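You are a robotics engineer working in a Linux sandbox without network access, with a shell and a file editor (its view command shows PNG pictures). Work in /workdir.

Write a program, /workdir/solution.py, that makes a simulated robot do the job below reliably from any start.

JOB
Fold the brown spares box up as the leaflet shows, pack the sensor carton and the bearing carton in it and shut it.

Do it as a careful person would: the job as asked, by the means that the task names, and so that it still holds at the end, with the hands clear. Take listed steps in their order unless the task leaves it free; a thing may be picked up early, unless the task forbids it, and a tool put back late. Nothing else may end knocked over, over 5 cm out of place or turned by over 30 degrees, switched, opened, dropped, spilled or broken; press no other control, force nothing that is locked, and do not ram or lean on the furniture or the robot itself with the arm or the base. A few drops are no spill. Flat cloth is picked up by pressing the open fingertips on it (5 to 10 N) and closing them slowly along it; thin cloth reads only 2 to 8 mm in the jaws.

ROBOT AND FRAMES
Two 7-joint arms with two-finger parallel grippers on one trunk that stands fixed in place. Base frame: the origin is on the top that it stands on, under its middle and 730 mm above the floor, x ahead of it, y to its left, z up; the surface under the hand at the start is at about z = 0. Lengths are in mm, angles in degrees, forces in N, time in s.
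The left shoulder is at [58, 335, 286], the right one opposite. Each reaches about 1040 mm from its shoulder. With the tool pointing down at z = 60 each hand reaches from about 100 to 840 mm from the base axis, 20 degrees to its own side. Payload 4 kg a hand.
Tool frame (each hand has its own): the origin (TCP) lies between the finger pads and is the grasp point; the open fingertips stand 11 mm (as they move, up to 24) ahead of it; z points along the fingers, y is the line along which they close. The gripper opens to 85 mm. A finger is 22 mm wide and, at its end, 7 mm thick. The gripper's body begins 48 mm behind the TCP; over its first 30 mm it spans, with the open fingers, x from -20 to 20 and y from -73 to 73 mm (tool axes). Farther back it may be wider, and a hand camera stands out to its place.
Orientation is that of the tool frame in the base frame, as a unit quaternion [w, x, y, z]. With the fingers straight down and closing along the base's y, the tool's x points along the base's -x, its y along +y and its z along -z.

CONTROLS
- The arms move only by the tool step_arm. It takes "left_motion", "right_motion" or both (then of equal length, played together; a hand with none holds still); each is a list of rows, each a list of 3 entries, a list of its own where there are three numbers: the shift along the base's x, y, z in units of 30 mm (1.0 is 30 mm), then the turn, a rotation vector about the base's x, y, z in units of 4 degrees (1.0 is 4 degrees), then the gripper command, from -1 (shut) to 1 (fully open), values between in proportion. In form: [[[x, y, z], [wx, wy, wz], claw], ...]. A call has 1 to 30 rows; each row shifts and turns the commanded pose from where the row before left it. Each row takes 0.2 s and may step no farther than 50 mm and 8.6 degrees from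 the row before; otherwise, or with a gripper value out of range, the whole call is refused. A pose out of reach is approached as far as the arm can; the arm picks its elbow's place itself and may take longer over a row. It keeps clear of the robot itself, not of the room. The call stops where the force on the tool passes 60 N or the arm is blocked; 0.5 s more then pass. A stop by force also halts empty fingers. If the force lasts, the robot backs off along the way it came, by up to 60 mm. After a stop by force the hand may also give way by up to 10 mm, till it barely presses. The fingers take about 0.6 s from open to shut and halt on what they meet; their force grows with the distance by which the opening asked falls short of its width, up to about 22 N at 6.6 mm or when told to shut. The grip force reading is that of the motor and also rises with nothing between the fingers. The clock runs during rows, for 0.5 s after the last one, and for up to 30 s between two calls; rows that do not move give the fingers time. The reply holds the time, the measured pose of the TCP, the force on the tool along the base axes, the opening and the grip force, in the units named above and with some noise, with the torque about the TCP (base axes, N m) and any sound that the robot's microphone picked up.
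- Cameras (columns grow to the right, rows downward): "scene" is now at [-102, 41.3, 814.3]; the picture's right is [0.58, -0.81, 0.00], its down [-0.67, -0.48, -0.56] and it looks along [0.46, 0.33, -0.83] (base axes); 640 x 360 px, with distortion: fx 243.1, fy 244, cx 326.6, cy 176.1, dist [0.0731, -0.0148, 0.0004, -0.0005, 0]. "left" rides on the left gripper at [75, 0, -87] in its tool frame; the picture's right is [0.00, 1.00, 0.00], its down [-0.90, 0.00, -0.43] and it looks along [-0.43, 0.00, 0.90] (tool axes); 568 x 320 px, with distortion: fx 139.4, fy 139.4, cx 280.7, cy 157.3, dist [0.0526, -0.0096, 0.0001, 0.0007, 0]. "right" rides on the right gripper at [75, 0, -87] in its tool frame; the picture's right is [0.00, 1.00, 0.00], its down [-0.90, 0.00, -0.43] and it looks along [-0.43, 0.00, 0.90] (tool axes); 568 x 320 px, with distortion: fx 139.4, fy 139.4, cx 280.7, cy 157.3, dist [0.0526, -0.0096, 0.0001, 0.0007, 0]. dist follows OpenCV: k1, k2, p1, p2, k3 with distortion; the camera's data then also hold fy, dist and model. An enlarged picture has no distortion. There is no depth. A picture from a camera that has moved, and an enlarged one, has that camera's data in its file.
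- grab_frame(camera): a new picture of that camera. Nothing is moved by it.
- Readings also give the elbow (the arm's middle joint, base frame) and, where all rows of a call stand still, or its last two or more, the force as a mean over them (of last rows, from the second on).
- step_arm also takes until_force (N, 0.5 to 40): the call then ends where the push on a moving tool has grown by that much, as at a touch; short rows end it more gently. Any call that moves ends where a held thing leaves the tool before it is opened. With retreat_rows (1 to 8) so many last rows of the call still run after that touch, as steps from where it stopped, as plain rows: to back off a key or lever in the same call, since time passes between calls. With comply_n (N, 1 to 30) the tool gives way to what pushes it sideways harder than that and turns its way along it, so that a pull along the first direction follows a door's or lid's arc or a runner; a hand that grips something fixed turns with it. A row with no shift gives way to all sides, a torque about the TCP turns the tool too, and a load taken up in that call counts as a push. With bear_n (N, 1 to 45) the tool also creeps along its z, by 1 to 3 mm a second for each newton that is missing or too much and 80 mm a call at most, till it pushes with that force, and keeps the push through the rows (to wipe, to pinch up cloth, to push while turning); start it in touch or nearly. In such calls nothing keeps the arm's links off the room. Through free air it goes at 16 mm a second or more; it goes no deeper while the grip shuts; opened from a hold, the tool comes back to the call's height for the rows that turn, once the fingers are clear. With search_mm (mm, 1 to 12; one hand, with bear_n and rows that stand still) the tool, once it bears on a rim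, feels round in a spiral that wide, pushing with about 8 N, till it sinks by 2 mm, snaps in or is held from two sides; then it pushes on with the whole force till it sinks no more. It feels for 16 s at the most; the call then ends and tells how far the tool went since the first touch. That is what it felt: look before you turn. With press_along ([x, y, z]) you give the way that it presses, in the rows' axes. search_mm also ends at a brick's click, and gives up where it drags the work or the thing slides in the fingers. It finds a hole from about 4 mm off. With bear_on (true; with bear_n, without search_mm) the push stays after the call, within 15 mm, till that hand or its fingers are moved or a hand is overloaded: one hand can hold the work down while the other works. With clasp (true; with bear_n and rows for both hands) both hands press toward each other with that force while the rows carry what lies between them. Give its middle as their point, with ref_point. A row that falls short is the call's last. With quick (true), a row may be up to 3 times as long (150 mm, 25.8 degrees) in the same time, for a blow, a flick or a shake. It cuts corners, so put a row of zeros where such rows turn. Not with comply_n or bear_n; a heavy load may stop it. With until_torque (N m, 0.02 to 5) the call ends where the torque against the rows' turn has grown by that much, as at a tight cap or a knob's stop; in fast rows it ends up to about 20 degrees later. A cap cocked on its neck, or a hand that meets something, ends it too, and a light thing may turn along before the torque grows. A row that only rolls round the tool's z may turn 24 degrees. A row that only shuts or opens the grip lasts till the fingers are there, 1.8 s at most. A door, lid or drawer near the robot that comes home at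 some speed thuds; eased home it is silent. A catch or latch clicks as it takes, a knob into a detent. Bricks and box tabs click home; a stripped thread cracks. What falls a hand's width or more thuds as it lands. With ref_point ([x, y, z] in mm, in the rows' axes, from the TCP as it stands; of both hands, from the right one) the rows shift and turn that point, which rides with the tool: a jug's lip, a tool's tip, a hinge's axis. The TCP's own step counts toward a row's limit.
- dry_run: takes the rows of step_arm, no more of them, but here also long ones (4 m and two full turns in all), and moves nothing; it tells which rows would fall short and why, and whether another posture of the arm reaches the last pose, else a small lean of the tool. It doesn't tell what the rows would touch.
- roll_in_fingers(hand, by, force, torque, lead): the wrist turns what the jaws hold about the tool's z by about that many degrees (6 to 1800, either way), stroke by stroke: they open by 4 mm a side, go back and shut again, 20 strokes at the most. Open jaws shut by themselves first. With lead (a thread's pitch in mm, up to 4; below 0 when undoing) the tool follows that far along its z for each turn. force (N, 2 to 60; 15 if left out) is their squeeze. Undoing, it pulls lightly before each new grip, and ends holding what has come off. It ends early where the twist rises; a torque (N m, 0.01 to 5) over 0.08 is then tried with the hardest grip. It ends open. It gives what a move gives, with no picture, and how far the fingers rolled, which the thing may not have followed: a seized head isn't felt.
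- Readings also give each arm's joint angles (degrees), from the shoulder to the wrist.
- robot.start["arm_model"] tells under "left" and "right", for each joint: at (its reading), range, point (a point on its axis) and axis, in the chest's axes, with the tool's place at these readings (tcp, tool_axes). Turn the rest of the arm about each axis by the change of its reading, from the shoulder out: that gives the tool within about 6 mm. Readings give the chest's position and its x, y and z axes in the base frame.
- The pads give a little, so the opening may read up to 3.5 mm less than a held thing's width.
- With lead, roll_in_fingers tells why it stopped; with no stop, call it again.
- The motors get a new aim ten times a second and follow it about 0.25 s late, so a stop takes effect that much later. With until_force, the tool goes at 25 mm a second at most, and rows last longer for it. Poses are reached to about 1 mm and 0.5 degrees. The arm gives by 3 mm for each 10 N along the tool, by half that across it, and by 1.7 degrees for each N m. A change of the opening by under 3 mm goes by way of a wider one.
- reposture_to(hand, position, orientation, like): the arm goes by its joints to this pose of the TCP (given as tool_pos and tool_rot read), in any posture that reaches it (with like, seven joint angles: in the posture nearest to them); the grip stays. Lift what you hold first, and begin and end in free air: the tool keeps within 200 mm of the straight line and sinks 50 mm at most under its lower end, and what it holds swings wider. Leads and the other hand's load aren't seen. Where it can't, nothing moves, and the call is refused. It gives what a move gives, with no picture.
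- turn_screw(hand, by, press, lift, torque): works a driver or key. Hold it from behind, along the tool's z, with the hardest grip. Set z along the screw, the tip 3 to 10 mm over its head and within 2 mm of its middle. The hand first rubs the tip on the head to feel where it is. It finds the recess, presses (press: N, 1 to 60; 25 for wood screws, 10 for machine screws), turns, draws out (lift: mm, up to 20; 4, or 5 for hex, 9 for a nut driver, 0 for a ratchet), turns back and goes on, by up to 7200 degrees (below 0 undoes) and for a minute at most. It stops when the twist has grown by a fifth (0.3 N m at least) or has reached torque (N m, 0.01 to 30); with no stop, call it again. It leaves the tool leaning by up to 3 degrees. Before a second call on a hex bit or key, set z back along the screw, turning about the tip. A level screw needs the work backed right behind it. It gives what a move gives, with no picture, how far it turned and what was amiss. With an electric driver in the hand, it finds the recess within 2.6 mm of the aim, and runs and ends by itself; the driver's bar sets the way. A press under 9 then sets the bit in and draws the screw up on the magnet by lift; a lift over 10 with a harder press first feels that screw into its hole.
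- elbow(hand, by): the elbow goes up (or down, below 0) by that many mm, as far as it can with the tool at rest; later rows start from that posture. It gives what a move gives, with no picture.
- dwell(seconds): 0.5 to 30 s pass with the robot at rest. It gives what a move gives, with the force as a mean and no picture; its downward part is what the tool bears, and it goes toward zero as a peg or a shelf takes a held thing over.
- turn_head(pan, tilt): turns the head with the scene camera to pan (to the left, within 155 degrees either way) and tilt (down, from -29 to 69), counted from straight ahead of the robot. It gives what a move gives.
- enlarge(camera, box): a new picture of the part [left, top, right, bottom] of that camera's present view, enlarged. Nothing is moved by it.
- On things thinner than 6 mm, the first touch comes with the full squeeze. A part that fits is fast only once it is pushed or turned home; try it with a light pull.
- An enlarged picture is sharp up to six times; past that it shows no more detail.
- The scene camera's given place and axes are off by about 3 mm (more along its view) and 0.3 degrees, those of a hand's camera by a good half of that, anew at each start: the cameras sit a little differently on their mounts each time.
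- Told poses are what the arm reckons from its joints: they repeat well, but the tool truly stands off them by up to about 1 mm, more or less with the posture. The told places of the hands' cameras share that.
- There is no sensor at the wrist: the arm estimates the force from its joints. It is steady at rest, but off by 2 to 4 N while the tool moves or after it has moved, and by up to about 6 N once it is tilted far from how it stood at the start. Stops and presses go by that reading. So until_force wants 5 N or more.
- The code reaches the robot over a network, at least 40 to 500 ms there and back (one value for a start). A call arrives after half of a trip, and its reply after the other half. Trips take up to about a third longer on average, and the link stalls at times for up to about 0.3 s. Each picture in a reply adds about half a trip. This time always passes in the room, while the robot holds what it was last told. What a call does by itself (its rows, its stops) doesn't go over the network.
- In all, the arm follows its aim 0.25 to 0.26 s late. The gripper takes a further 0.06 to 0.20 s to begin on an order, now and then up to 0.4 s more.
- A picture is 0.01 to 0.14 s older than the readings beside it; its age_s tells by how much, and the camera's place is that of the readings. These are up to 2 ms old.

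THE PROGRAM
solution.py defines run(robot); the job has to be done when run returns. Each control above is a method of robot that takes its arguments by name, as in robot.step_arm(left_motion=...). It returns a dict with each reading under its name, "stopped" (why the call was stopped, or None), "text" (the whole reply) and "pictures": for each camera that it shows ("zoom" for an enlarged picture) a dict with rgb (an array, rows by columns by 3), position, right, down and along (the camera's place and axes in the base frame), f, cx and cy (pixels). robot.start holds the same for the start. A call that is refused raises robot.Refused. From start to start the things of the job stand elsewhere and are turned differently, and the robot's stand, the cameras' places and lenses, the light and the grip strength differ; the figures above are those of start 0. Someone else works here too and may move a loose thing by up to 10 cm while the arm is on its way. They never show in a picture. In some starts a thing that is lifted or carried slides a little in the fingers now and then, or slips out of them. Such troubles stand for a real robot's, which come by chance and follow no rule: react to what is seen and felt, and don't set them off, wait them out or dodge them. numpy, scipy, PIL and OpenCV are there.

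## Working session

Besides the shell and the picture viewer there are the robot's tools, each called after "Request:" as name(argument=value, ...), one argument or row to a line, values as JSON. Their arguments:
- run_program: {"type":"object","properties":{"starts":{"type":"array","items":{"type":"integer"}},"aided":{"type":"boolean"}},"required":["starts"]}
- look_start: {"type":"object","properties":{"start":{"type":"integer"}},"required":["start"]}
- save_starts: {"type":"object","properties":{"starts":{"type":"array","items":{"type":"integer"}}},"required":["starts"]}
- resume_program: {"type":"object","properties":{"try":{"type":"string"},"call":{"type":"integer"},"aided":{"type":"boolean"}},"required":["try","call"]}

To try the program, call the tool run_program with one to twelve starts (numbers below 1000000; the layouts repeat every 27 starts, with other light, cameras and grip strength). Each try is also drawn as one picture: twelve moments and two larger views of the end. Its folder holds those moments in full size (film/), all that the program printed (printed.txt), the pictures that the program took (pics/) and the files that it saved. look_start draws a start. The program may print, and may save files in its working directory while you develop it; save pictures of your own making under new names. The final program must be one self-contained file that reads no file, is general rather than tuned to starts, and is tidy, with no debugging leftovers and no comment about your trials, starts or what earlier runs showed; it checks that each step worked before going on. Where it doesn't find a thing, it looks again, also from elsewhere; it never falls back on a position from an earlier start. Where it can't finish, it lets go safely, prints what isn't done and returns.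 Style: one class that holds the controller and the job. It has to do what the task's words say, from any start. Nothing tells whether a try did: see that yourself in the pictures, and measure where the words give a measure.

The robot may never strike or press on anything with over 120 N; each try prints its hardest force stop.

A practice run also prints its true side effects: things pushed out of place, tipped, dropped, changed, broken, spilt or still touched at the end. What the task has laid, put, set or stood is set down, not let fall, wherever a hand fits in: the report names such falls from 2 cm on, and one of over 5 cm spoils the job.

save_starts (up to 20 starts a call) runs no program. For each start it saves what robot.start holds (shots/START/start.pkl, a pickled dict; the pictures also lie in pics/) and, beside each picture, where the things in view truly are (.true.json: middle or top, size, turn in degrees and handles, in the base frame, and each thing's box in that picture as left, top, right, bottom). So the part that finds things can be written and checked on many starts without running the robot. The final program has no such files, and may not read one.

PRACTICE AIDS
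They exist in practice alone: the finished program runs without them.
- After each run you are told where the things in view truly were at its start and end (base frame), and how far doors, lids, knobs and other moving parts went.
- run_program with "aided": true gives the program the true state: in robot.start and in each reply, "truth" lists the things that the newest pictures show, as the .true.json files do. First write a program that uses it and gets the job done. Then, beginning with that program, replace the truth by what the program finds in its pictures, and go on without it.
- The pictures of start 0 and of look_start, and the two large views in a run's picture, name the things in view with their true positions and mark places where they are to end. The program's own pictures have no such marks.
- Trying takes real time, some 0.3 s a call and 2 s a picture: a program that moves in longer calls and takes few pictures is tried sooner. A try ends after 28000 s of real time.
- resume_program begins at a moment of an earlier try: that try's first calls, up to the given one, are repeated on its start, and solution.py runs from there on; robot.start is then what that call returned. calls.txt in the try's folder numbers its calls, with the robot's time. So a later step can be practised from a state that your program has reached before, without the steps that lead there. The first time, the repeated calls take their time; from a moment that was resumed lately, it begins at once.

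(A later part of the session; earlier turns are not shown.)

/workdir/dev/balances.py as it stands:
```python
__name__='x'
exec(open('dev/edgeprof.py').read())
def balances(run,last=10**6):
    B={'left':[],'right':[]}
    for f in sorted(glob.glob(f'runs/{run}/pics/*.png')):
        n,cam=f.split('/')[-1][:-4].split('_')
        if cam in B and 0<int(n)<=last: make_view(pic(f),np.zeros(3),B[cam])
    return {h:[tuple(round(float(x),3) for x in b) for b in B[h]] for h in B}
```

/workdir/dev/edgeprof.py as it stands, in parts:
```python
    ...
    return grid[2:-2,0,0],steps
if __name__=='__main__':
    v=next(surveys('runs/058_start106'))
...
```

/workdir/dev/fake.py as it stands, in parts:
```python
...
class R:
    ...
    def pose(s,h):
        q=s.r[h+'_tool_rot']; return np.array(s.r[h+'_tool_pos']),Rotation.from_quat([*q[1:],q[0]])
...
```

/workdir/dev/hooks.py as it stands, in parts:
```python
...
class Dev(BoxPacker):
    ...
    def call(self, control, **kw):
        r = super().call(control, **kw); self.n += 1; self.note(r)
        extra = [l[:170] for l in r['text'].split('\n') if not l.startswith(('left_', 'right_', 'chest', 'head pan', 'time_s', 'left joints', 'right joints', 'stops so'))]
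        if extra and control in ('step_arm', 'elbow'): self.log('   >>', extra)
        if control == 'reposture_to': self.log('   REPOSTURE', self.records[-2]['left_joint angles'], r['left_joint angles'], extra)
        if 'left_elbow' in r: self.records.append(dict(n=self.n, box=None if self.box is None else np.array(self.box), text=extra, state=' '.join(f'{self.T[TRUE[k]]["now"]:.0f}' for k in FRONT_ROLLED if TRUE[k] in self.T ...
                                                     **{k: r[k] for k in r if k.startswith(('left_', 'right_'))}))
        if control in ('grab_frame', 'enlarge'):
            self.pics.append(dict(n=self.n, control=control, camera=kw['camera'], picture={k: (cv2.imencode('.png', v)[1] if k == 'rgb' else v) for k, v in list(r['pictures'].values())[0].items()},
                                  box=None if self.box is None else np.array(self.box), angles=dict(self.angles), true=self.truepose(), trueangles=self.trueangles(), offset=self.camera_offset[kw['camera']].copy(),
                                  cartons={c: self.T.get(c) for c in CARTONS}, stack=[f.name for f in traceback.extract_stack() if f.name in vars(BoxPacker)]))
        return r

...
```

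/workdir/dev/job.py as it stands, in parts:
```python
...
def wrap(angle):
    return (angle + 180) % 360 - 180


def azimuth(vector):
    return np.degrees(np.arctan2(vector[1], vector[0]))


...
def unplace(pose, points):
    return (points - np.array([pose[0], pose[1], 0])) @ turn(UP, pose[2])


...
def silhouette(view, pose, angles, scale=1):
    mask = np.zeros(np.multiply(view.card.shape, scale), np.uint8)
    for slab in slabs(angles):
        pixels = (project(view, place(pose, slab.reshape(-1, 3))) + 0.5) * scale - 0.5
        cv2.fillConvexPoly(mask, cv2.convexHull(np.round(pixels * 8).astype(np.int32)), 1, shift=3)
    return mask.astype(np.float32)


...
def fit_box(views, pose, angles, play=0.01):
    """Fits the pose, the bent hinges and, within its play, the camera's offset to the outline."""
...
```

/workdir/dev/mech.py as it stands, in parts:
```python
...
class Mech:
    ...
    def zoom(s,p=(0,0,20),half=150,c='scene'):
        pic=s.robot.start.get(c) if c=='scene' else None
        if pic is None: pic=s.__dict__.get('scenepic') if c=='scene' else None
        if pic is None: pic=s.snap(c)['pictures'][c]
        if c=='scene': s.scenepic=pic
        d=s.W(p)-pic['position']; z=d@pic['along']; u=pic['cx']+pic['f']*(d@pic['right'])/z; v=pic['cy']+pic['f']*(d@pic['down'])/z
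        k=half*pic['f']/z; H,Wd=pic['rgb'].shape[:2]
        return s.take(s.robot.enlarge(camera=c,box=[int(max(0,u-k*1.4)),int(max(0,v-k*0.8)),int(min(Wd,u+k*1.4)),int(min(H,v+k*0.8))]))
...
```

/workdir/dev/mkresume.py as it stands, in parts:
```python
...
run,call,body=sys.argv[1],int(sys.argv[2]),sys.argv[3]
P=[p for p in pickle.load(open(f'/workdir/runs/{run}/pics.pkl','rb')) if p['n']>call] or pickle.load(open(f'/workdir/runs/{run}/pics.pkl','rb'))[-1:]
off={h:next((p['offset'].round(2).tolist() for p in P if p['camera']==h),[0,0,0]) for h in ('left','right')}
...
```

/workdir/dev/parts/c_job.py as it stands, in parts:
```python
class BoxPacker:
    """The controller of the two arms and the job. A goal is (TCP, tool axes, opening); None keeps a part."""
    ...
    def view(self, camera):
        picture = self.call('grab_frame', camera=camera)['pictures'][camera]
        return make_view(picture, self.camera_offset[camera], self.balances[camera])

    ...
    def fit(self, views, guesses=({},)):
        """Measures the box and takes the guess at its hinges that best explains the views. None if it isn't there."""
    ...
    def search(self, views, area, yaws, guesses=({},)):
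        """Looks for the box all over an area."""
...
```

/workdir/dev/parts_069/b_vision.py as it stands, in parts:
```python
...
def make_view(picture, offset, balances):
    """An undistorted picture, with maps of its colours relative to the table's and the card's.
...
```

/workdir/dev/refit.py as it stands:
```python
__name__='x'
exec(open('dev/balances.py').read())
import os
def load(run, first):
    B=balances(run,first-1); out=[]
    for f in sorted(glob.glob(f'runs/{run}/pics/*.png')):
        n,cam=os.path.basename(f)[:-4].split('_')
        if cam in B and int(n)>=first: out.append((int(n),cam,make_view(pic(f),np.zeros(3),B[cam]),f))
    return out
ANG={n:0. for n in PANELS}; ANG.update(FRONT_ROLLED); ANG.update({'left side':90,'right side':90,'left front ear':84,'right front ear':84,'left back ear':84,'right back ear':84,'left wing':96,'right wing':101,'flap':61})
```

```bash
cd /workdir && cat >> dev/refit.py <<'E'
exec(open('dev/parts/c_job.py').read())
class R: start={'left_tool_pos':[0,0,0],'left_tool_rot':[0,0,1,0],'right_tool_pos':[0,0,0],'right_tool_rot':[0,0,1,0],'left_gripper_width':0,'right_gripper_width':0}
np.set_printoptions(precision=1,suppress=True)
E
python3 - <<'E'
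exec(open('dev/refit.py').read())
A=load('071_start159',270); V_={n:v for n,cam,v,f in A}
s=BoxPacker(R); s.box=np.array([385,256,105.]); s.angles={**ANG,'back wall':0}
G=[{'back wall':a} for a in (0,15,25,37,45,53)]
for n,g in ((296,({},)),(306,G),(314,G),(318,({},)),(337,({},)),(342,({},))):
    r=s.fit([V_[n]],g); print(n,s.box,s.angles['back wall'],r and round(r.share,2))
for n in (318,337,342): 
    v=V_[n]; print(n,v.position,'yaw',azimuth(v.axes[0])+90)
for n in (318,337,342):
  for x0 in (360,353):
    r=fit_box([V_[n]],np.array([x0,247,105.]),{**ANG,'back wall':53}); print(n,x0,r.pose,round(r.share,2))
ims=[]
for n in (314,318,337):
    f=[f for m,c,v,f in A if m==n][0]; ims.append(np.hstack([cv2.imread(f),cv2.cvtColor((np.nan_to_num(V_[n].card,nan=.5).clip(0,1)*255).astype(np.uint8),cv2.COLOR_GRAY2BGR)[:320,:568]]))
cv2.imwrite('/tmp/m.png',np.vstack(ims[1:]))
E
```

```text
296 [378.  255.5 104.9] 0 0.97
306 [378.  255.4 105.1] 15 0.95
314 [377.7 254.9 106. ] 53 0.88
318 [382.8 252.6 104.4] 53 0.94
337 [382.6 252.9 104.2] 53 0.95
342 [382.7 252.8 104.2] 53 0.94
318 [282.7 430.3 278. ] yaw 105.32998751736034
337 [280.4 427.8 277.5] yaw 106.23109717409179
342 [279.2 427.4 277.8] yaw 106.90010600154454
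318 360 [356.8 244.3 106.3] 0.57
318 353 [356.7 244.3 106.2] 0.59
337 360 [356.8 244.3 106.5] 0.58
337 353 [356.5 244.5 106.2] 0.56
342 360 [356.8 244.3 106.4] 0.59
342 353 [356.9 244.2 106.5] 0.59
```

View /tmp/m.png

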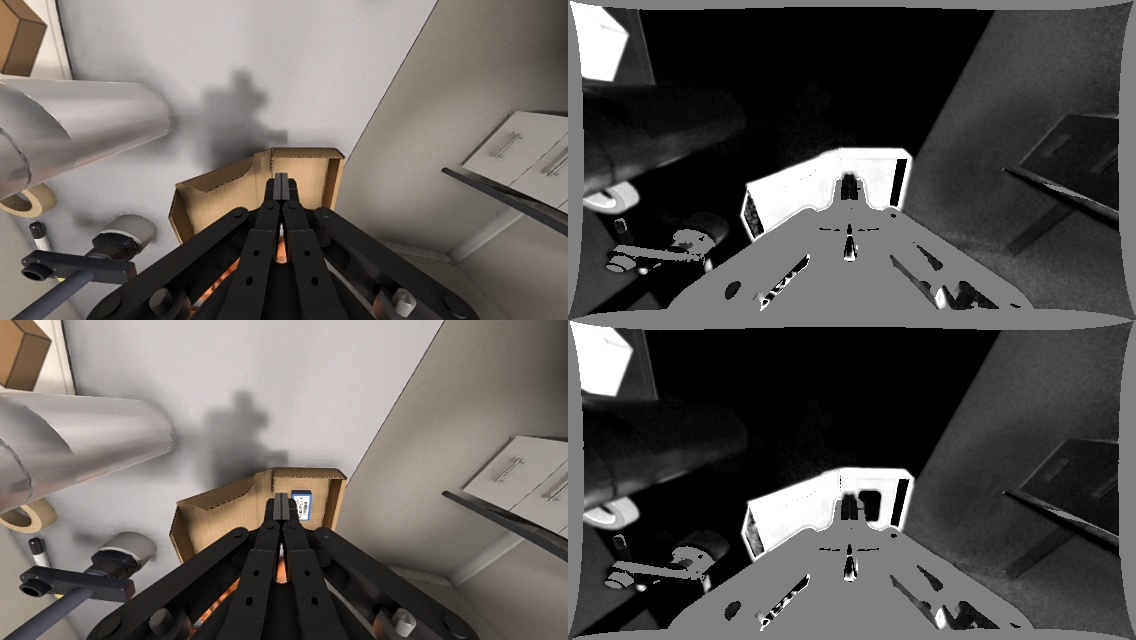

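```bash
cd /workdir; nproc; sed -n 25,53p dev/parts/b_vision.py; cat runs/049_*/log.txt runs/052_*/log.txt | grep -o "share 0\.[0-9]*" | sort | uniq -c | awk '{printf "%s:%s ",$3,$1}'; echo; python3 - <<'E'
exec(open('dev/refit.py').read())
V_={n:v for n,cam,v,f in load('071_start159',310)}
import copy
for bw in (37,45,53):
  out=[]
  for dx in (-9,-6,-3,0,3,6):
    r=fit_box([V_[318]],np.array([383+dx,255,105.3]),{**ANG,'back wall':bw}); out.append(f'{dx}:{r.pose[0]:.0f}/{r.share:.2f}')
  s=BoxPacker(R); s.box=np.array([383,255,105.3]); s.angles={**ANG,'back wall':bw}
  r=s.search([V_[318]],(251,515,123,387),105.3+np.arange(-36,37,6))
  print(bw,*out,'search',s.box,r and round(r.share,2))
E
```

```text
2
def make_view(picture, offset, balances):
    """An undistorted picture, with maps of its colours relative to the table's and the card's.

    Balances lists these two colours as the camera has seen them so far; a whole picture adds to it.
    """
    lens = np.array([[picture['f'], 0, picture['cx'] - 0.5],
                     [0, picture.get('fy', picture['f']), picture['cy'] - 0.5], [0, 0, 1]])
    rgb = cv2.undistort(np.asarray(picture['rgb'], np.float32), lens, picture.get('dist'))
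    rgb = cv2.GaussianBlur(rgb, (0, 0), 0.6)
    axes = np.array([picture[key] for key in ('right', 'down', 'along')])
    view = SimpleNamespace(position=picture['position'] + offset @ axes, axes=axes, matrix=lens @ axes)
    red, green, blue = np.log(rgb + 2).transpose(2, 0, 1)
    unknown = np.where(rgb.max(2) < 0.2 * np.percentile(rgb, 95), np.nan, 0).astype(np.float32)
    clipped_red = np.clip((rgb[..., 0] - 230) / 20, 0, 1) * np.maximum(0, blue + 1.65 * (green - blue) - red)
    warmth, greenness = red + clipped_red - blue + unknown, green - (red + blue) / 2 + unknown
    if picture.get('dist') is not None or not balances:
        bench = project(view, table_grid(*BENCH, 4))
        warm, tint = sample(warmth, bench), sample(greenness, bench)
        table = peak(warm[warm < np.nanpercentile(warm, 10) + 0.25], 0.02)
        card = peak(np.append(warm[(warm > table + 0.3) & (warm < table + 0.85)], table + 0.5), 0.03)
        balances.append((table, card, np.nanmedian(tint[abs(warm - table) < 0.1])))
    table, card, tint = np.nanmedian(balances, 0).tolist()
    view.brightness = green + unknown
    view.warmth = (warmth - table) / (card - table)
    view.card = np.clip(np.minimum(view.warmth, (1.9 - view.warmth) / 0.45), 0, 1)
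    view.blue = (table - warmth) / 0.3
    view.yellow = np.minimum((greenness - tint - 0.06 * view.warmth) / 0.07, view.warmth / 0.25)
    return view

0.61:1 0.69:2 0.70:3 0.71:1 0.72:2 0.73:4 0.74:7 0.75:9 0.76:15 0.77:12 0.78:24 0.79:15 0.80:27 0.81:20 0.82:19 0.83:21 0.84:20 0.85:15 0.86:17 0.87:8 0.88:11 0.89:19 0.90:21 0.91:24 0.92:30 0.93:32 0.94:39 0.95:49 0.96:55 0.97:88 0.98:128 0.99:126 
37 -9:383/0.94 -6:383/0.95 -3:383/0.94 0:383/0.94 3:383/0.93 6:383/0.94 search [383.  255.  105.3] None
45 -9:383/0.93 -6:383/0.94 -3:383/0.94 0:383/0.93 3:383/0.93 6:383/0.93 search [383.  255.  105.3] None
53 -9:383/0.93 -6:383/0.94 -3:383/0.94 0:383/0.94 3:382/0.82 6:382/0.79 search [355.6 244.9 104. ] 0.6
```

```bash
cd /workdir && cat >> dev/refit.py <<'E'
def calibration(run):
    """camera offsets as the program found them"""
    last=max(int(os.path.basename(p)[:3]) for p in glob.glob(f'runs/{run}/pics/0*zoom.png'))
    A=load(run,last-2)[:10]; s=BoxPacker(R); s.search([A[0][2],A[1][2]],(300,420,150,350),np.arange(78,103,6)); off={}
    for h,i in (('left',2),('right',6)): assert all(a[1]==h for a in A[i:i+3]); off[h]=fit_box([a[2] for a in A[i:i+3]],s.box,s.angles,play=2).offset
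    return off
def shifted(v,o): w=SimpleNamespace(**vars(v)); w.position=v.position+o@v.axes; return w
E
python3 - <<'E'
exec(open('dev/refit.py').read())
off=calibration('071_start159'); print(off)
V_={n:shifted(v,off[cam]) for n,cam,v,f in load('071_start159',290)}
s=BoxPacker(R); s.box=np.array([385,256,105.]); s.angles={**ANG,'back wall':0}
G=[{'back wall':a} for a in (0,15,25,37,45,53)]
for n,g in ((296,({},)),(306,G),(314,G),(318,({},)),(337,({},)),(342,({},))):
    b=s.box; r=s.fit([V_[n]],g); print(n,s.box,s.angles['back wall'],r and round(r.share,2))
    if not r: q=fit_box([V_[n]],b,s.angles); print('   ',q.pose,q.share,q.angles['back wall'])
for x in range(378,396,2):
    print(x,*[f"{(r:=fit_box([V_[318]],np.array([x,y,105.3]),{**ANG,'back wall':53})).pose[0]:.0f}/{r.share:.2f}" for y in (252,255,258,261)])
E
```

```text
{'left': array([-0.4, -2.9,  0.3]), 'right': array([ 3.1, -0.6,  0. ])}
296 [380.8 256.7 104.9] 0 0.99
306 [380.7 256.6 105.1] 15 0.95
314 [380.7 256.6 105.1] 15 None
    [382.  258.2 103.4] 0.5 16.91548412393976
318 [381.6 255.1 105.6] 15 0.87
337 [381.3 255.3 105. ] 15 0.9
342 [381.2 255.3 104.8] 15 0.94
378 381/0.95 381/0.95 381/0.95 381/0.95
380 381/0.95 381/0.96 381/0.95 381/0.95
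382 381/0.95 381/0.95 381/0.95 381/0.95
384 381/0.95 381/0.95 381/0.95 381/0.95
386 381/0.95 381/0.95 381/0.95 381/0.87
388 381/0.95 381/0.95 381/0.87 381/0.95
390 380/0.75 381/0.95 381/0.87 381/0.88
392 380/0.73 381/0.95 381/0.86 381/0.86
394 380/0.74 381/0.78 381/0.95 381/0.97
```

```bash
cd /workdir && python3 - <<'E'
exec(open('dev/refit.py').read())
off={'left': np.array([-0.4, -2.9,  0.3]), 'right': np.array([ 3.1, -0.6,  0. ])}
A=load('071_start159',310); V_={n:shifted(v,off[cam]) for n,cam,v,f in A}
v=V_[314]; G=[{'back wall':a} for a in (0,15,25,37,45,53)]
for g in G:
    r=fit_box([v],np.array([380.7,256.6,105.1]),{**ANG,**g}); print(g,r.pose,f'{r.share:.2f} bw={r.angles["back wall"]:.0f}',f'{np.nansum(silhouette(v,r.pose,r.angles)*(v.card-0.5)):.0f}')
s=BoxPacker(R); s.box=np.array([380.7,256.6,105.1]); s.angles={**ANG,'back wall':15}
x,y,yaw=s.box; r=s.search([v],(x-132,x+132,y-132,y+132),yaw+np.arange(-36,37,6),G); print('search',s.box,s.angles['back wall'],r and r.share)
x,y,yaw=s.box; r=s.fit([V_[318]]); print('left',s.box,r and r.share)
if not r: r=s.search([V_[318]],(x-132,x+132,y-132,y+132),yaw+np.arange(-36,37,6)); print('left search',s.box,r and r.share)
f=[f for m,c,w,f in A if m==314][0]
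cv2.imwrite('/tmp/m.png',np.hstack([cv2.imread(f),cv2.cvtColor((np.nan_to_num(v.card,nan=.5).clip(0,1)*255).astype(np.uint8),cv2.COLOR_GRAY2BGR)]))
E
```

```text
{'back wall': 0} [382.8 259.1 102.9] 0.49 bw=0 5590
{'back wall': 15} [382.  258.2 103.4] 0.47 bw=17 5417
{'back wall': 25} [381.1 256.7 105.1] 0.85 bw=46 5548
{'back wall': 37} [380.9 256.5 105.3] 0.93 bw=48 5564
{'back wall': 45} [380.7 256.4 105.4] 0.94 bw=49 5565
{'back wall': 53} [380.6 256.4 105.4] 0.96 bw=49 5564
search [358.  249.9 105.3] 53 0.6716417910447762
left [354.9 247.  106.2] 0.5773195876288659
```

View /tmp/m.png

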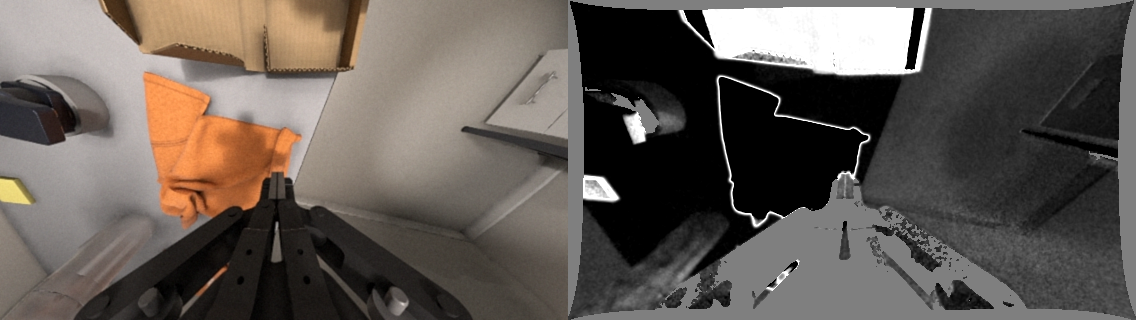

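```bash
cd /workdir
cat > dev/evalfit.py <<'E'
import sys,pickle
exec(open('dev/refit.py').read())
src=open('dev/parts/b_vision.py').read()
def variant(level):
    old="    view.card = np.clip(np.minimum(view.warmth, (1.9 - view.warmth) / 0.45), 0, 1)\n"
    base=open('dev/parts_069/b_vision.py').read(); assert old in base
    g=dict(globals()); exec(base.replace(old,old+f"    view.card[(view.warmth > 1.45) & (rgb.max(2) < {level} * np.percentile(rgb, 95))] = np.nan\n"),g); return g['make_view']
def job(arg):
    run,level=arg; mv=variant(level); B={'left':[],'right':[]}; out=[]
    for p in pickle.load(open(f'runs/{run}/pics.pkl','rb')):
        if p['control']!='grab_frame': continue
        v=mv({**p['picture'],'rgb':cv2.imdecode(p['picture']['rgb'],1)},p['offset'],B[p['camera']])
        if 'guesses' not in p or 'survey' in p['stack'] or p['true'] is None: continue
        if len(p['guesses'])==1 and p['n']%3: continue
        rs=[fit_box([v],p['box'],{**p['angles'],**g}) for g in p['guesses']]
        t=p['true']
        out.append(dict(run=run,n=p['n'],stack=p['stack'],guesses=p['guesses'],true=p['trueangles'],share=[r.share for r in rs],angles=[r.angles for r in rs],
            score=[float(np.nansum(silhouette(v,r.pose,r.angles)*(v.card-.5))) for r in rs],err=[np.array([*unplace(t,np.array([*r.pose[:2],0]))[:2],wrap(r.pose[2]-t[2])]) for r in rs]))
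    return out
if sys.argv[1:]:
    import multiprocessing as mp, __main__
    job.__module__='__main__'
    runs=[os.path.basename(os.path.dirname(p)) for p in sorted(glob.glob('runs/049_*/pics.pkl')+glob.glob('runs/052_*/pics.pkl'))]
    with mp.get_context('fork').Pool(2) as P:
        for level in sys.argv[1:]: pickle.dump(sum(P.map(job,[(r,level) for r in runs],1),[]),open(f'/tmp/eval_{level}.pkl','wb'))
E
python3 - <<'E'
import sys; sys.argv=['x']
exec(open('dev/evalfit.py').read())
off=np.array([3.1,-.6,0]); B=balances('071_start159',313); P=pic('runs/071_start159/pics/314_right.png')
rgb=cv2.undistort(P['rgb'].astype(np.float32),np.array([[P['f'],0,P['cx']-.5],[0,P['fy'],P['cy']-.5],[0,0,1]]),P['dist']); rel=rgb.max(2)/np.percentile(rgb,95)
v=make_view(P,off,list(B['right'])); hot=v.warmth>1.6
print('shaded card',np.percentile(rel[:68][hot[:68]],[5,50,95]),'shirt',np.percentile(rel[75:,:300][hot[75:,:300]],[5,50,95]))
for level in (.45,.55,.65):
    v=variant(level)(P,off,list(B['right'])); print(level,*[f"{a}:{(r:=fit_box([v],np.array([380.7,256.6,105.1]),{**ANG,'back wall':a})).share:.2f}/{np.nansum(silhouette(v,r.pose,r.angles)*(v.card-0.5)):.0f}" for a in (0,15,25,37,45,53)])
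E
time OMP_NUM_THREADS=1 OPENBLAS_NUM_THREADS=1 timeout 550 python3 dev/evalfit.py 0 0.6
```

```text
shaded card [0.3 0.4 0.5] shirt [0.7 1.1 1.3]
0.45 0:0.50/5883 15:0.50/5900 25:0.90/6028 37:0.95/6042 45:0.92/6043 53:0.95/6044
0.55 0:0.45/5818 15:0.47/5762 25:0.89/5947 37:0.93/5971 45:0.93/5979 53:0.94/5978
0.65 0:0.45/5813 15:0.47/5757 25:0.89/5942 37:0.93/5965 45:0.93/5974 53:0.94/5972
real	6m2.124s
user	11m39.491s
sys	0m1.098s
```

```bash
cd /workdir; cat dev/evalfit.py; cmp solution.py dev/solution_069.py && echo same; wc -l dev/parts/*.py
```

```text
import sys,pickle
exec(open('dev/refit.py').read())
src=open('dev/parts/b_vision.py').read()
def variant(level):
    old="    view.card = np.clip(np.minimum(view.warmth, (1.9 - view.warmth) / 0.45), 0, 1)\n"
    base=open('dev/parts_069/b_vision.py').read(); assert old in base
    g=dict(globals()); exec(base.replace(old,old+f"    view.card[(view.warmth > 1.45) & (rgb.max(2) < {level} * np.percentile(rgb, 95))] = np.nan\n"),g); return g['make_view']
def job(arg):
    run,level=arg; mv=variant(level); B={'left':[],'right':[]}; out=[]
    for p in pickle.load(open(f'runs/{run}/pics.pkl','rb')):
        if p['control']!='grab_frame': continue
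        v=mv({**p['picture'],'rgb':cv2.imdecode(p['picture']['rgb'],1)},p['offset'],B[p['camera']])
        if 'guesses' not in p or 'survey' in p['stack'] or p['true'] is None: continue
        if len(p['guesses'])==1 and p['n']%3: continue
        rs=[fit_box([v],p['box'],{**p['angles'],**g}) for g in p['guesses']]
        t=p['true']
        out.append(dict(run=run,n=p['n'],stack=p['stack'],guesses=p['guesses'],true=p['trueangles'],share=[r.share for r in rs],angles=[r.angles for r in rs],
            score=[float(np.nansum(silhouette(v,r.pose,r.angles)*(v.card-.5))) for r in rs],err=[np.array([*unplace(t,np.array([*r.pose[:2],0]))[:2],wrap(r.pose[2]-t[2])]) for r in rs]))
    return out
if sys.argv[1:]:
    import multiprocessing as mp, __main__
    job.__module__='__main__'
    runs=[os.path.basename(os.path.dirname(p)) for p in sorted(glob.glob('runs/049_*/pics.pkl')+glob.glob('runs/052_*/pics.pkl'))]
    with mp.get_context('fork').Pool(2) as P:
        for level in sys.argv[1:]: pickle.dump(sum(P.map(job,[(r,level) for r in runs],1),[]),open(f'/tmp/eval_{level}.pkl','wb'))
same
  199 dev/parts/a_geometry.py
  225 dev/parts/b_vision.py
  775 dev/parts/c_job.py
 1199 total
```

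```bash
cd /workdir; cat dev/parts/b_vision.py
```

```text
# -------------------------------------------------------------------- vision

def project(view, points):
    rays = (points - view.position) @ view.matrix.T
    return rays[..., :2] / np.maximum(rays[..., 2:], 1)


def back_project(view, pixels, height):
    rays = np.pad(pixels, ((0, 0), (0, 1)), constant_values=1) @ np.linalg.inv(view.matrix).T
    return view.position + rays * (height - view.position[2]) / rays[:, 2:]


def sample(image, pixels):
    """The image at a table of pixel positions, NaN outside it."""
    return cv2.remap(image, pixels.astype(np.float32), None, cv2.INTER_LINEAR, borderValue=np.nan)


def peak(values, width):
    """The most frequent value."""
    bins = np.arange(-1, 2, 0.01)
    counts = np.histogram(values, bins)[0].astype(np.float32)
    return bins[np.argmax(cv2.GaussianBlur(counts[None], (0, 0), width / 0.01))] + 0.005


def make_view(picture, offset, balances):
    """An undistorted picture, with maps of its colours relative to the table's and the card's.

    Balances lists these two colours as the camera has seen them so far; a whole picture adds to it.
    """
    lens = np.array([[picture['f'], 0, picture['cx'] - 0.5],
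                     [0, picture.get('fy', picture['f']), picture['cy'] - 0.5], [0, 0, 1]])
    rgb = cv2.undistort(np.asarray(picture['rgb'], np.float32), lens, picture.get('dist'))
    rgb = cv2.GaussianBlur(rgb, (0, 0), 0.6)
    axes = np.array([picture[key] for key in ('right', 'down', 'along')])
    view = SimpleNamespace(position=picture['position'] + offset @ axes, axes=axes, matrix=lens @ axes)
    red, green, blue = np.log(rgb + 2).transpose(2, 0, 1)
    unknown = np.where(rgb.max(2) < 0.2 * np.percentile(rgb, 95), np.nan, 0).astype(np.float32)
    clipped_red = np.clip((rgb[..., 0] - 230) / 20, 0, 1) * np.maximum(0, blue + 1.65 * (green - blue) - red)
    warmth, greenness = red + clipped_red - blue + unknown, green - (red + blue) / 2 + unknown
    if picture.get('dist') is not None or not balances:
        bench = project(view, table_grid(*BENCH, 4))
        warm, tint = sample(warmth, bench), sample(greenness, bench)
        table = peak(warm[warm < np.nanpercentile(warm, 10) + 0.25], 0.02)
        card = peak(np.append(warm[(warm > table + 0.3) & (warm < table + 0.85)], table + 0.5), 0.03)
        balances.append((table, card, np.nanmedian(tint[abs(warm - table) < 0.1])))
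    table, card, tint = np.nanmedian(balances, 0).tolist()
    view.brightness = green + unknown
    view.warmth = (warmth - table) / (card - table)
    view.card = np.clip(np.minimum(view.warmth, (1.9 - view.warmth) / 0.45), 0, 1)
    view.blue = (table - warmth) / 0.3
    view.yellow = np.minimum((greenness - tint - 0.06 * view.warmth) / 0.07, view.warmth / 0.25)
    return view


def silhouette(view, pose, angles, scale=1):
    mask = np.zeros(np.multiply(view.card.shape, scale), np.uint8)
    for slab in slabs(angles):
        pixels = (project(view, place(pose, slab.reshape(-1, 3))) + 0.5) * scale - 0.5
        cv2.fillConvexPoly(mask, cv2.convexHull(np.round(pixels * 8).astype(np.int32)), 1, shift=3)
    return mask.astype(np.float32)


def search_box(views, angles, area, yaws, step):
    """The pose on a grid at which the panels lie on card and the ring round them does not."""
    inside = np.vstack([slab[1].mean(0) + share * (slab[1] - slab[1].mean(0))
                        for slab in slabs(angles) for share in (0.45, 0.85)])
    ring = footprint(angles, 12)
    weights = np.r_[np.full(len(inside), 1 / len(inside)), np.full(len(ring), -1 / len(ring))]
    centres = table_grid(*area, step).reshape(-1, 1, 3)
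    best = (-np.inf, None)
    for yaw in yaws:
        points = centres + place((0, 0, yaw), np.vstack([inside, ring]))
        scores = sum(np.nan_to_num(sample(view.card, project(view, points)) - 0.5) for view in views) @ weights
        best = max(best, (scores.max(), (*centres[scores.argmax(), 0, :2], yaw)), key=lambda entry: entry[0])
    return np.array(best[1])


def edge_weights():
    """Rows that mix the panels' corners into points along their edges, and into the edges' directions."""
    flat = slabs({})
    corners = np.eye(sum(slab.size // 3 for slab in flat))
    points, directions, first = [], [], 0
    for face in (face for slab in flat for face in slab):
        for i, j in enumerate(np.roll(np.arange(len(face)), -1)):
            count = int(np.linalg.norm(face[j] - face[i]) // 7)
            for share in (np.arange(count) + 0.5) / max(count, 1):
                points.append(corners[first + i] * (1 - share) + corners[first + j] * share)
                directions.append(corners[first + j] - corners[first + i])
        first += len(face)
    return np.array(points), np.array(directions)


EDGE_POINTS, EDGE_DIRECTIONS = edge_weights()


def all_corners(pose, angles):
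    return place(pose, np.vstack([slab.reshape(-1, 3) for slab in slabs(angles)]))


def match_outline(view, pose, angles, span):
    """Looks for the card's edge up to span pixels to either side of the expected outline."""
    corners = all_corners(pose, angles)
    points = EDGE_POINTS @ corners
    pixels = project(view, points)
    along = project(view, points + 0.01 * EDGE_DIRECTIONS @ corners) - pixels
    normals = along[:, ::-1] * [1, -1] / (np.linalg.norm(along, axis=1, keepdims=True) + 1e-9)
    mask = silhouette(view, pose, angles, 4)
    across = np.array([-3.5, -2, -0.5, 0.5, 2, 3.5])[:, None]
    covered = sample(mask, (pixels[:, None] + across * normals[:, None] + 0.5) * 4 - 0.5)
    side = covered[:, :3].sum(1) - covered[:, 3:].sum(1)
    normals *= np.sign(side)[:, None]
    steps = np.arange(-span - 2, span + 2.1, 0.25)
    profile = sample(view.card, np.nan_to_num(pixels[:, None] + steps[:, None] * normals[:, None]))
    seen = (abs(side) > 2.7) & np.isfinite(profile[:, abs(steps) <= 2]).all(1)
    windows = np.lib.stride_tricks.sliding_window_view(profile[seen], 17, axis=1)
    drops = np.nan_to_num(windows[..., :6].mean(2) - windows[..., -6:].mean(2))
    window = windows[np.arange(len(drops)), drops.argmax(1)]
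    drop = drops.max(1)
    share = (window.mean(1) - window[:, -6:].mean(1)) / np.maximum(drop, 0.1)
    shift = steps[drops.argmax(1) + 8] + (share - 0.5) * 4.25
    found = (drop > 0.4) & np.isfinite(shift)
    return SimpleNamespace(expected=seen.sum(), weights=EDGE_POINTS[seen][found], normals=normals[seen][found],
                           pixels=(pixels[seen] + shift[:, None] * normals[seen])[found], shift=shift[found])


def fit_box(views, pose, angles, play=0.01):
    """Fits the pose, the bent hinges and, within its play, the camera's offset to the outline."""
    loose = [name for name, angle in angles.items() if angle not in (0, FRONT_ROLLED.get(name))]
    start = np.array([*pose, 0, 0, 0, *(angles[name] for name in loose)], float)
    spread = np.array([15, 15, 6, play, play, play] + [4] * len(loose))
    values = start

    def unpack(values):
        moved = [SimpleNamespace(position=view.position + values[3:6] @ view.axes, matrix=view.matrix, card=view.card)
                 for view in views]
        return moved, values[:3], {**angles, **dict(zip(loose, values[6:]))}

    def match_all(span):
        moved, *shape = unpack(values)
        return [match_outline(view, *shape, span) for view in moved]

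    def residuals(values):
        moved, *shape = unpack(values)
        corners = all_corners(*shape)
        misses = [((project(view, match.weights @ corners) - match.pixels) * match.normals).sum(1)
                  for view, match in zip(moved, matches)]
        return np.concatenate([*misses, (values - start) / spread])

    def loss(squares):
        """Cauchy's loss for the edges, a plain one for the priors."""
        result = np.array([np.log1p(squares), 1 / (1 + squares), -1 / (1 + squares) ** 2])
        result[0, -len(start):], result[1:, -len(start):] = squares[-len(start):], [[1], [0]]
        return result

    for span in (7, 4, 2):
        matches = match_all(span)
        values = least_squares(residuals, values, loss=loss, f_scale=span / 3, x_scale=spread, max_nfev=10).x
    matches = match_all(2)
    fitting = sum((abs(match.shift) < 1).sum() for match in matches)
    return SimpleNamespace(pose=values[:3], offset=values[3:6], angles=unpack(values)[2],
                           share=fitting / max(sum(match.expected for match in matches), 40))


def find_table_edge(views):
    """The x of the table's front edge: the longest sharp step in colour that runs along y. Shadows are softer."""
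    grid = table_grid(300, MAP[1], -150, 650, 2)
    sharpness = []
    for view in views:
        pixels = project(view, grid)
        light, warmth = sample(view.brightness, pixels), sample(view.warmth, pixels)
        step = np.hypot(light[4:] - light[:-4], 0.5 * (warmth[4:] - warmth[:-4]))
        step[np.maximum(warmth[4:], warmth[:-4]) > 0.7] = np.nan
        sharpness.append(step[5:-5] - np.maximum(step[:-10], step[10:]))
    lengths = np.nan_to_num(np.clip(np.hstack(sharpness) / 0.1, 0, 1)).mean(1)
    return grid[7:-7, 0, 0][lengths.argmax()] if lengths.max() > 0.2 else None


def map_room(views, edge, cartons):
    """The distance of each cell of the table from the nearest carton or coloured thing, negative inside one."""
    grid = table_grid(*MAP, MAP_STEP)
    taken = np.zeros(grid.shape[:2], np.float32)
    for view in views:
        colour = np.maximum(view.warmth / 1.7, view.blue)
        taken[(sample(colour, project(view, grid)) > 1) & (grid[..., 0] < edge)] = 1
    taken = (cv2.GaussianBlur(taken, (0, 0), 1.5) > 0.4).astype(np.uint8)
    for name, pose in cartons.items():
        cv2.fillConvexPoly(taken, map_cells(carton_corners(name, pose)).round().astype(np.int32), 1)
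    return MAP_STEP * (cv2.distanceTransform(1 - taken, cv2.DIST_L2, 5) - cv2.distanceTransform(taken, cv2.DIST_L2, 5))


def has_label(view, top):
    """Whether there is something white in the middle of these corners."""
    pixels = project(view, top.mean(0) + table_grid(-0.3, 0.3, -0.3, 0.3, 0.05)[..., :2] @ (top[[1, 3]] - top[0]))
    around = project(view, top.mean(0) + np.linspace(1.5, 2.5, 9)[:, None, None] * (top - top.mean(0)))
    background = np.median(np.nan_to_num(sample(view.brightness, around)))
    white = (abs(sample(view.warmth, pixels)) < 0.5) & (sample(view.brightness, pixels) > background - 0.2)
    return white.mean() > 0.25


def find_carton(view, name, floor=0):
    """The labelled patch of the carton's colour that comes nearest to its size, or None.

    A patch is taken both as the top alone and as the top with the sides that face the camera.
    """
    length, width, height, colour, _ = CARTONS[name]
    strength = cv2.resize(np.nan_to_num(getattr(view, colour)), None, fx=3, fy=3)
    found = []
    for level in (0.5, 0.8, 1.2, 1.7, 2.3):
        mask = cv2.morphologyEx((strength > level).astype(np.uint8), cv2.MORPH_CLOSE, np.ones((9, 9), np.uint8))
        for contour in cv2.findContours(mask, cv2.RETR_LIST, cv2.CHAIN_APPROX_SIMPLE)[0]:
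            if cv2.contourArea(contour) < 200:
                continue
            top, bottom = (back_project(view, (cv2.convexHull(contour)[:, 0] - 1) / 3, z)[:, :2].astype(np.float32)
                           for z in (floor + height, floor))
            area, common = cv2.intersectConvexConvex(top, bottom)
            for plan in (top, common) if area > 0 else (top,):
                (x, y), sides, yaw = cv2.minAreaRect(plan)
                misfit = abs(max(sides) - length) + abs(min(sides) - width)
                pose = np.array([x, y, yaw + 90 * (sides[1] > sides[0])])
                if (min(sides) > 0.6 * width and misfit < 45 and 0 < x < MAP[1] and MAP[2] < y < MAP[3]
                        and has_label(view, carton_corners(name, pose) + UP * (floor + height))):
                    found.append(SimpleNamespace(pose=pose, misfit=misfit))
    return min(found, key=lambda carton: carton.misfit, default=None)
```

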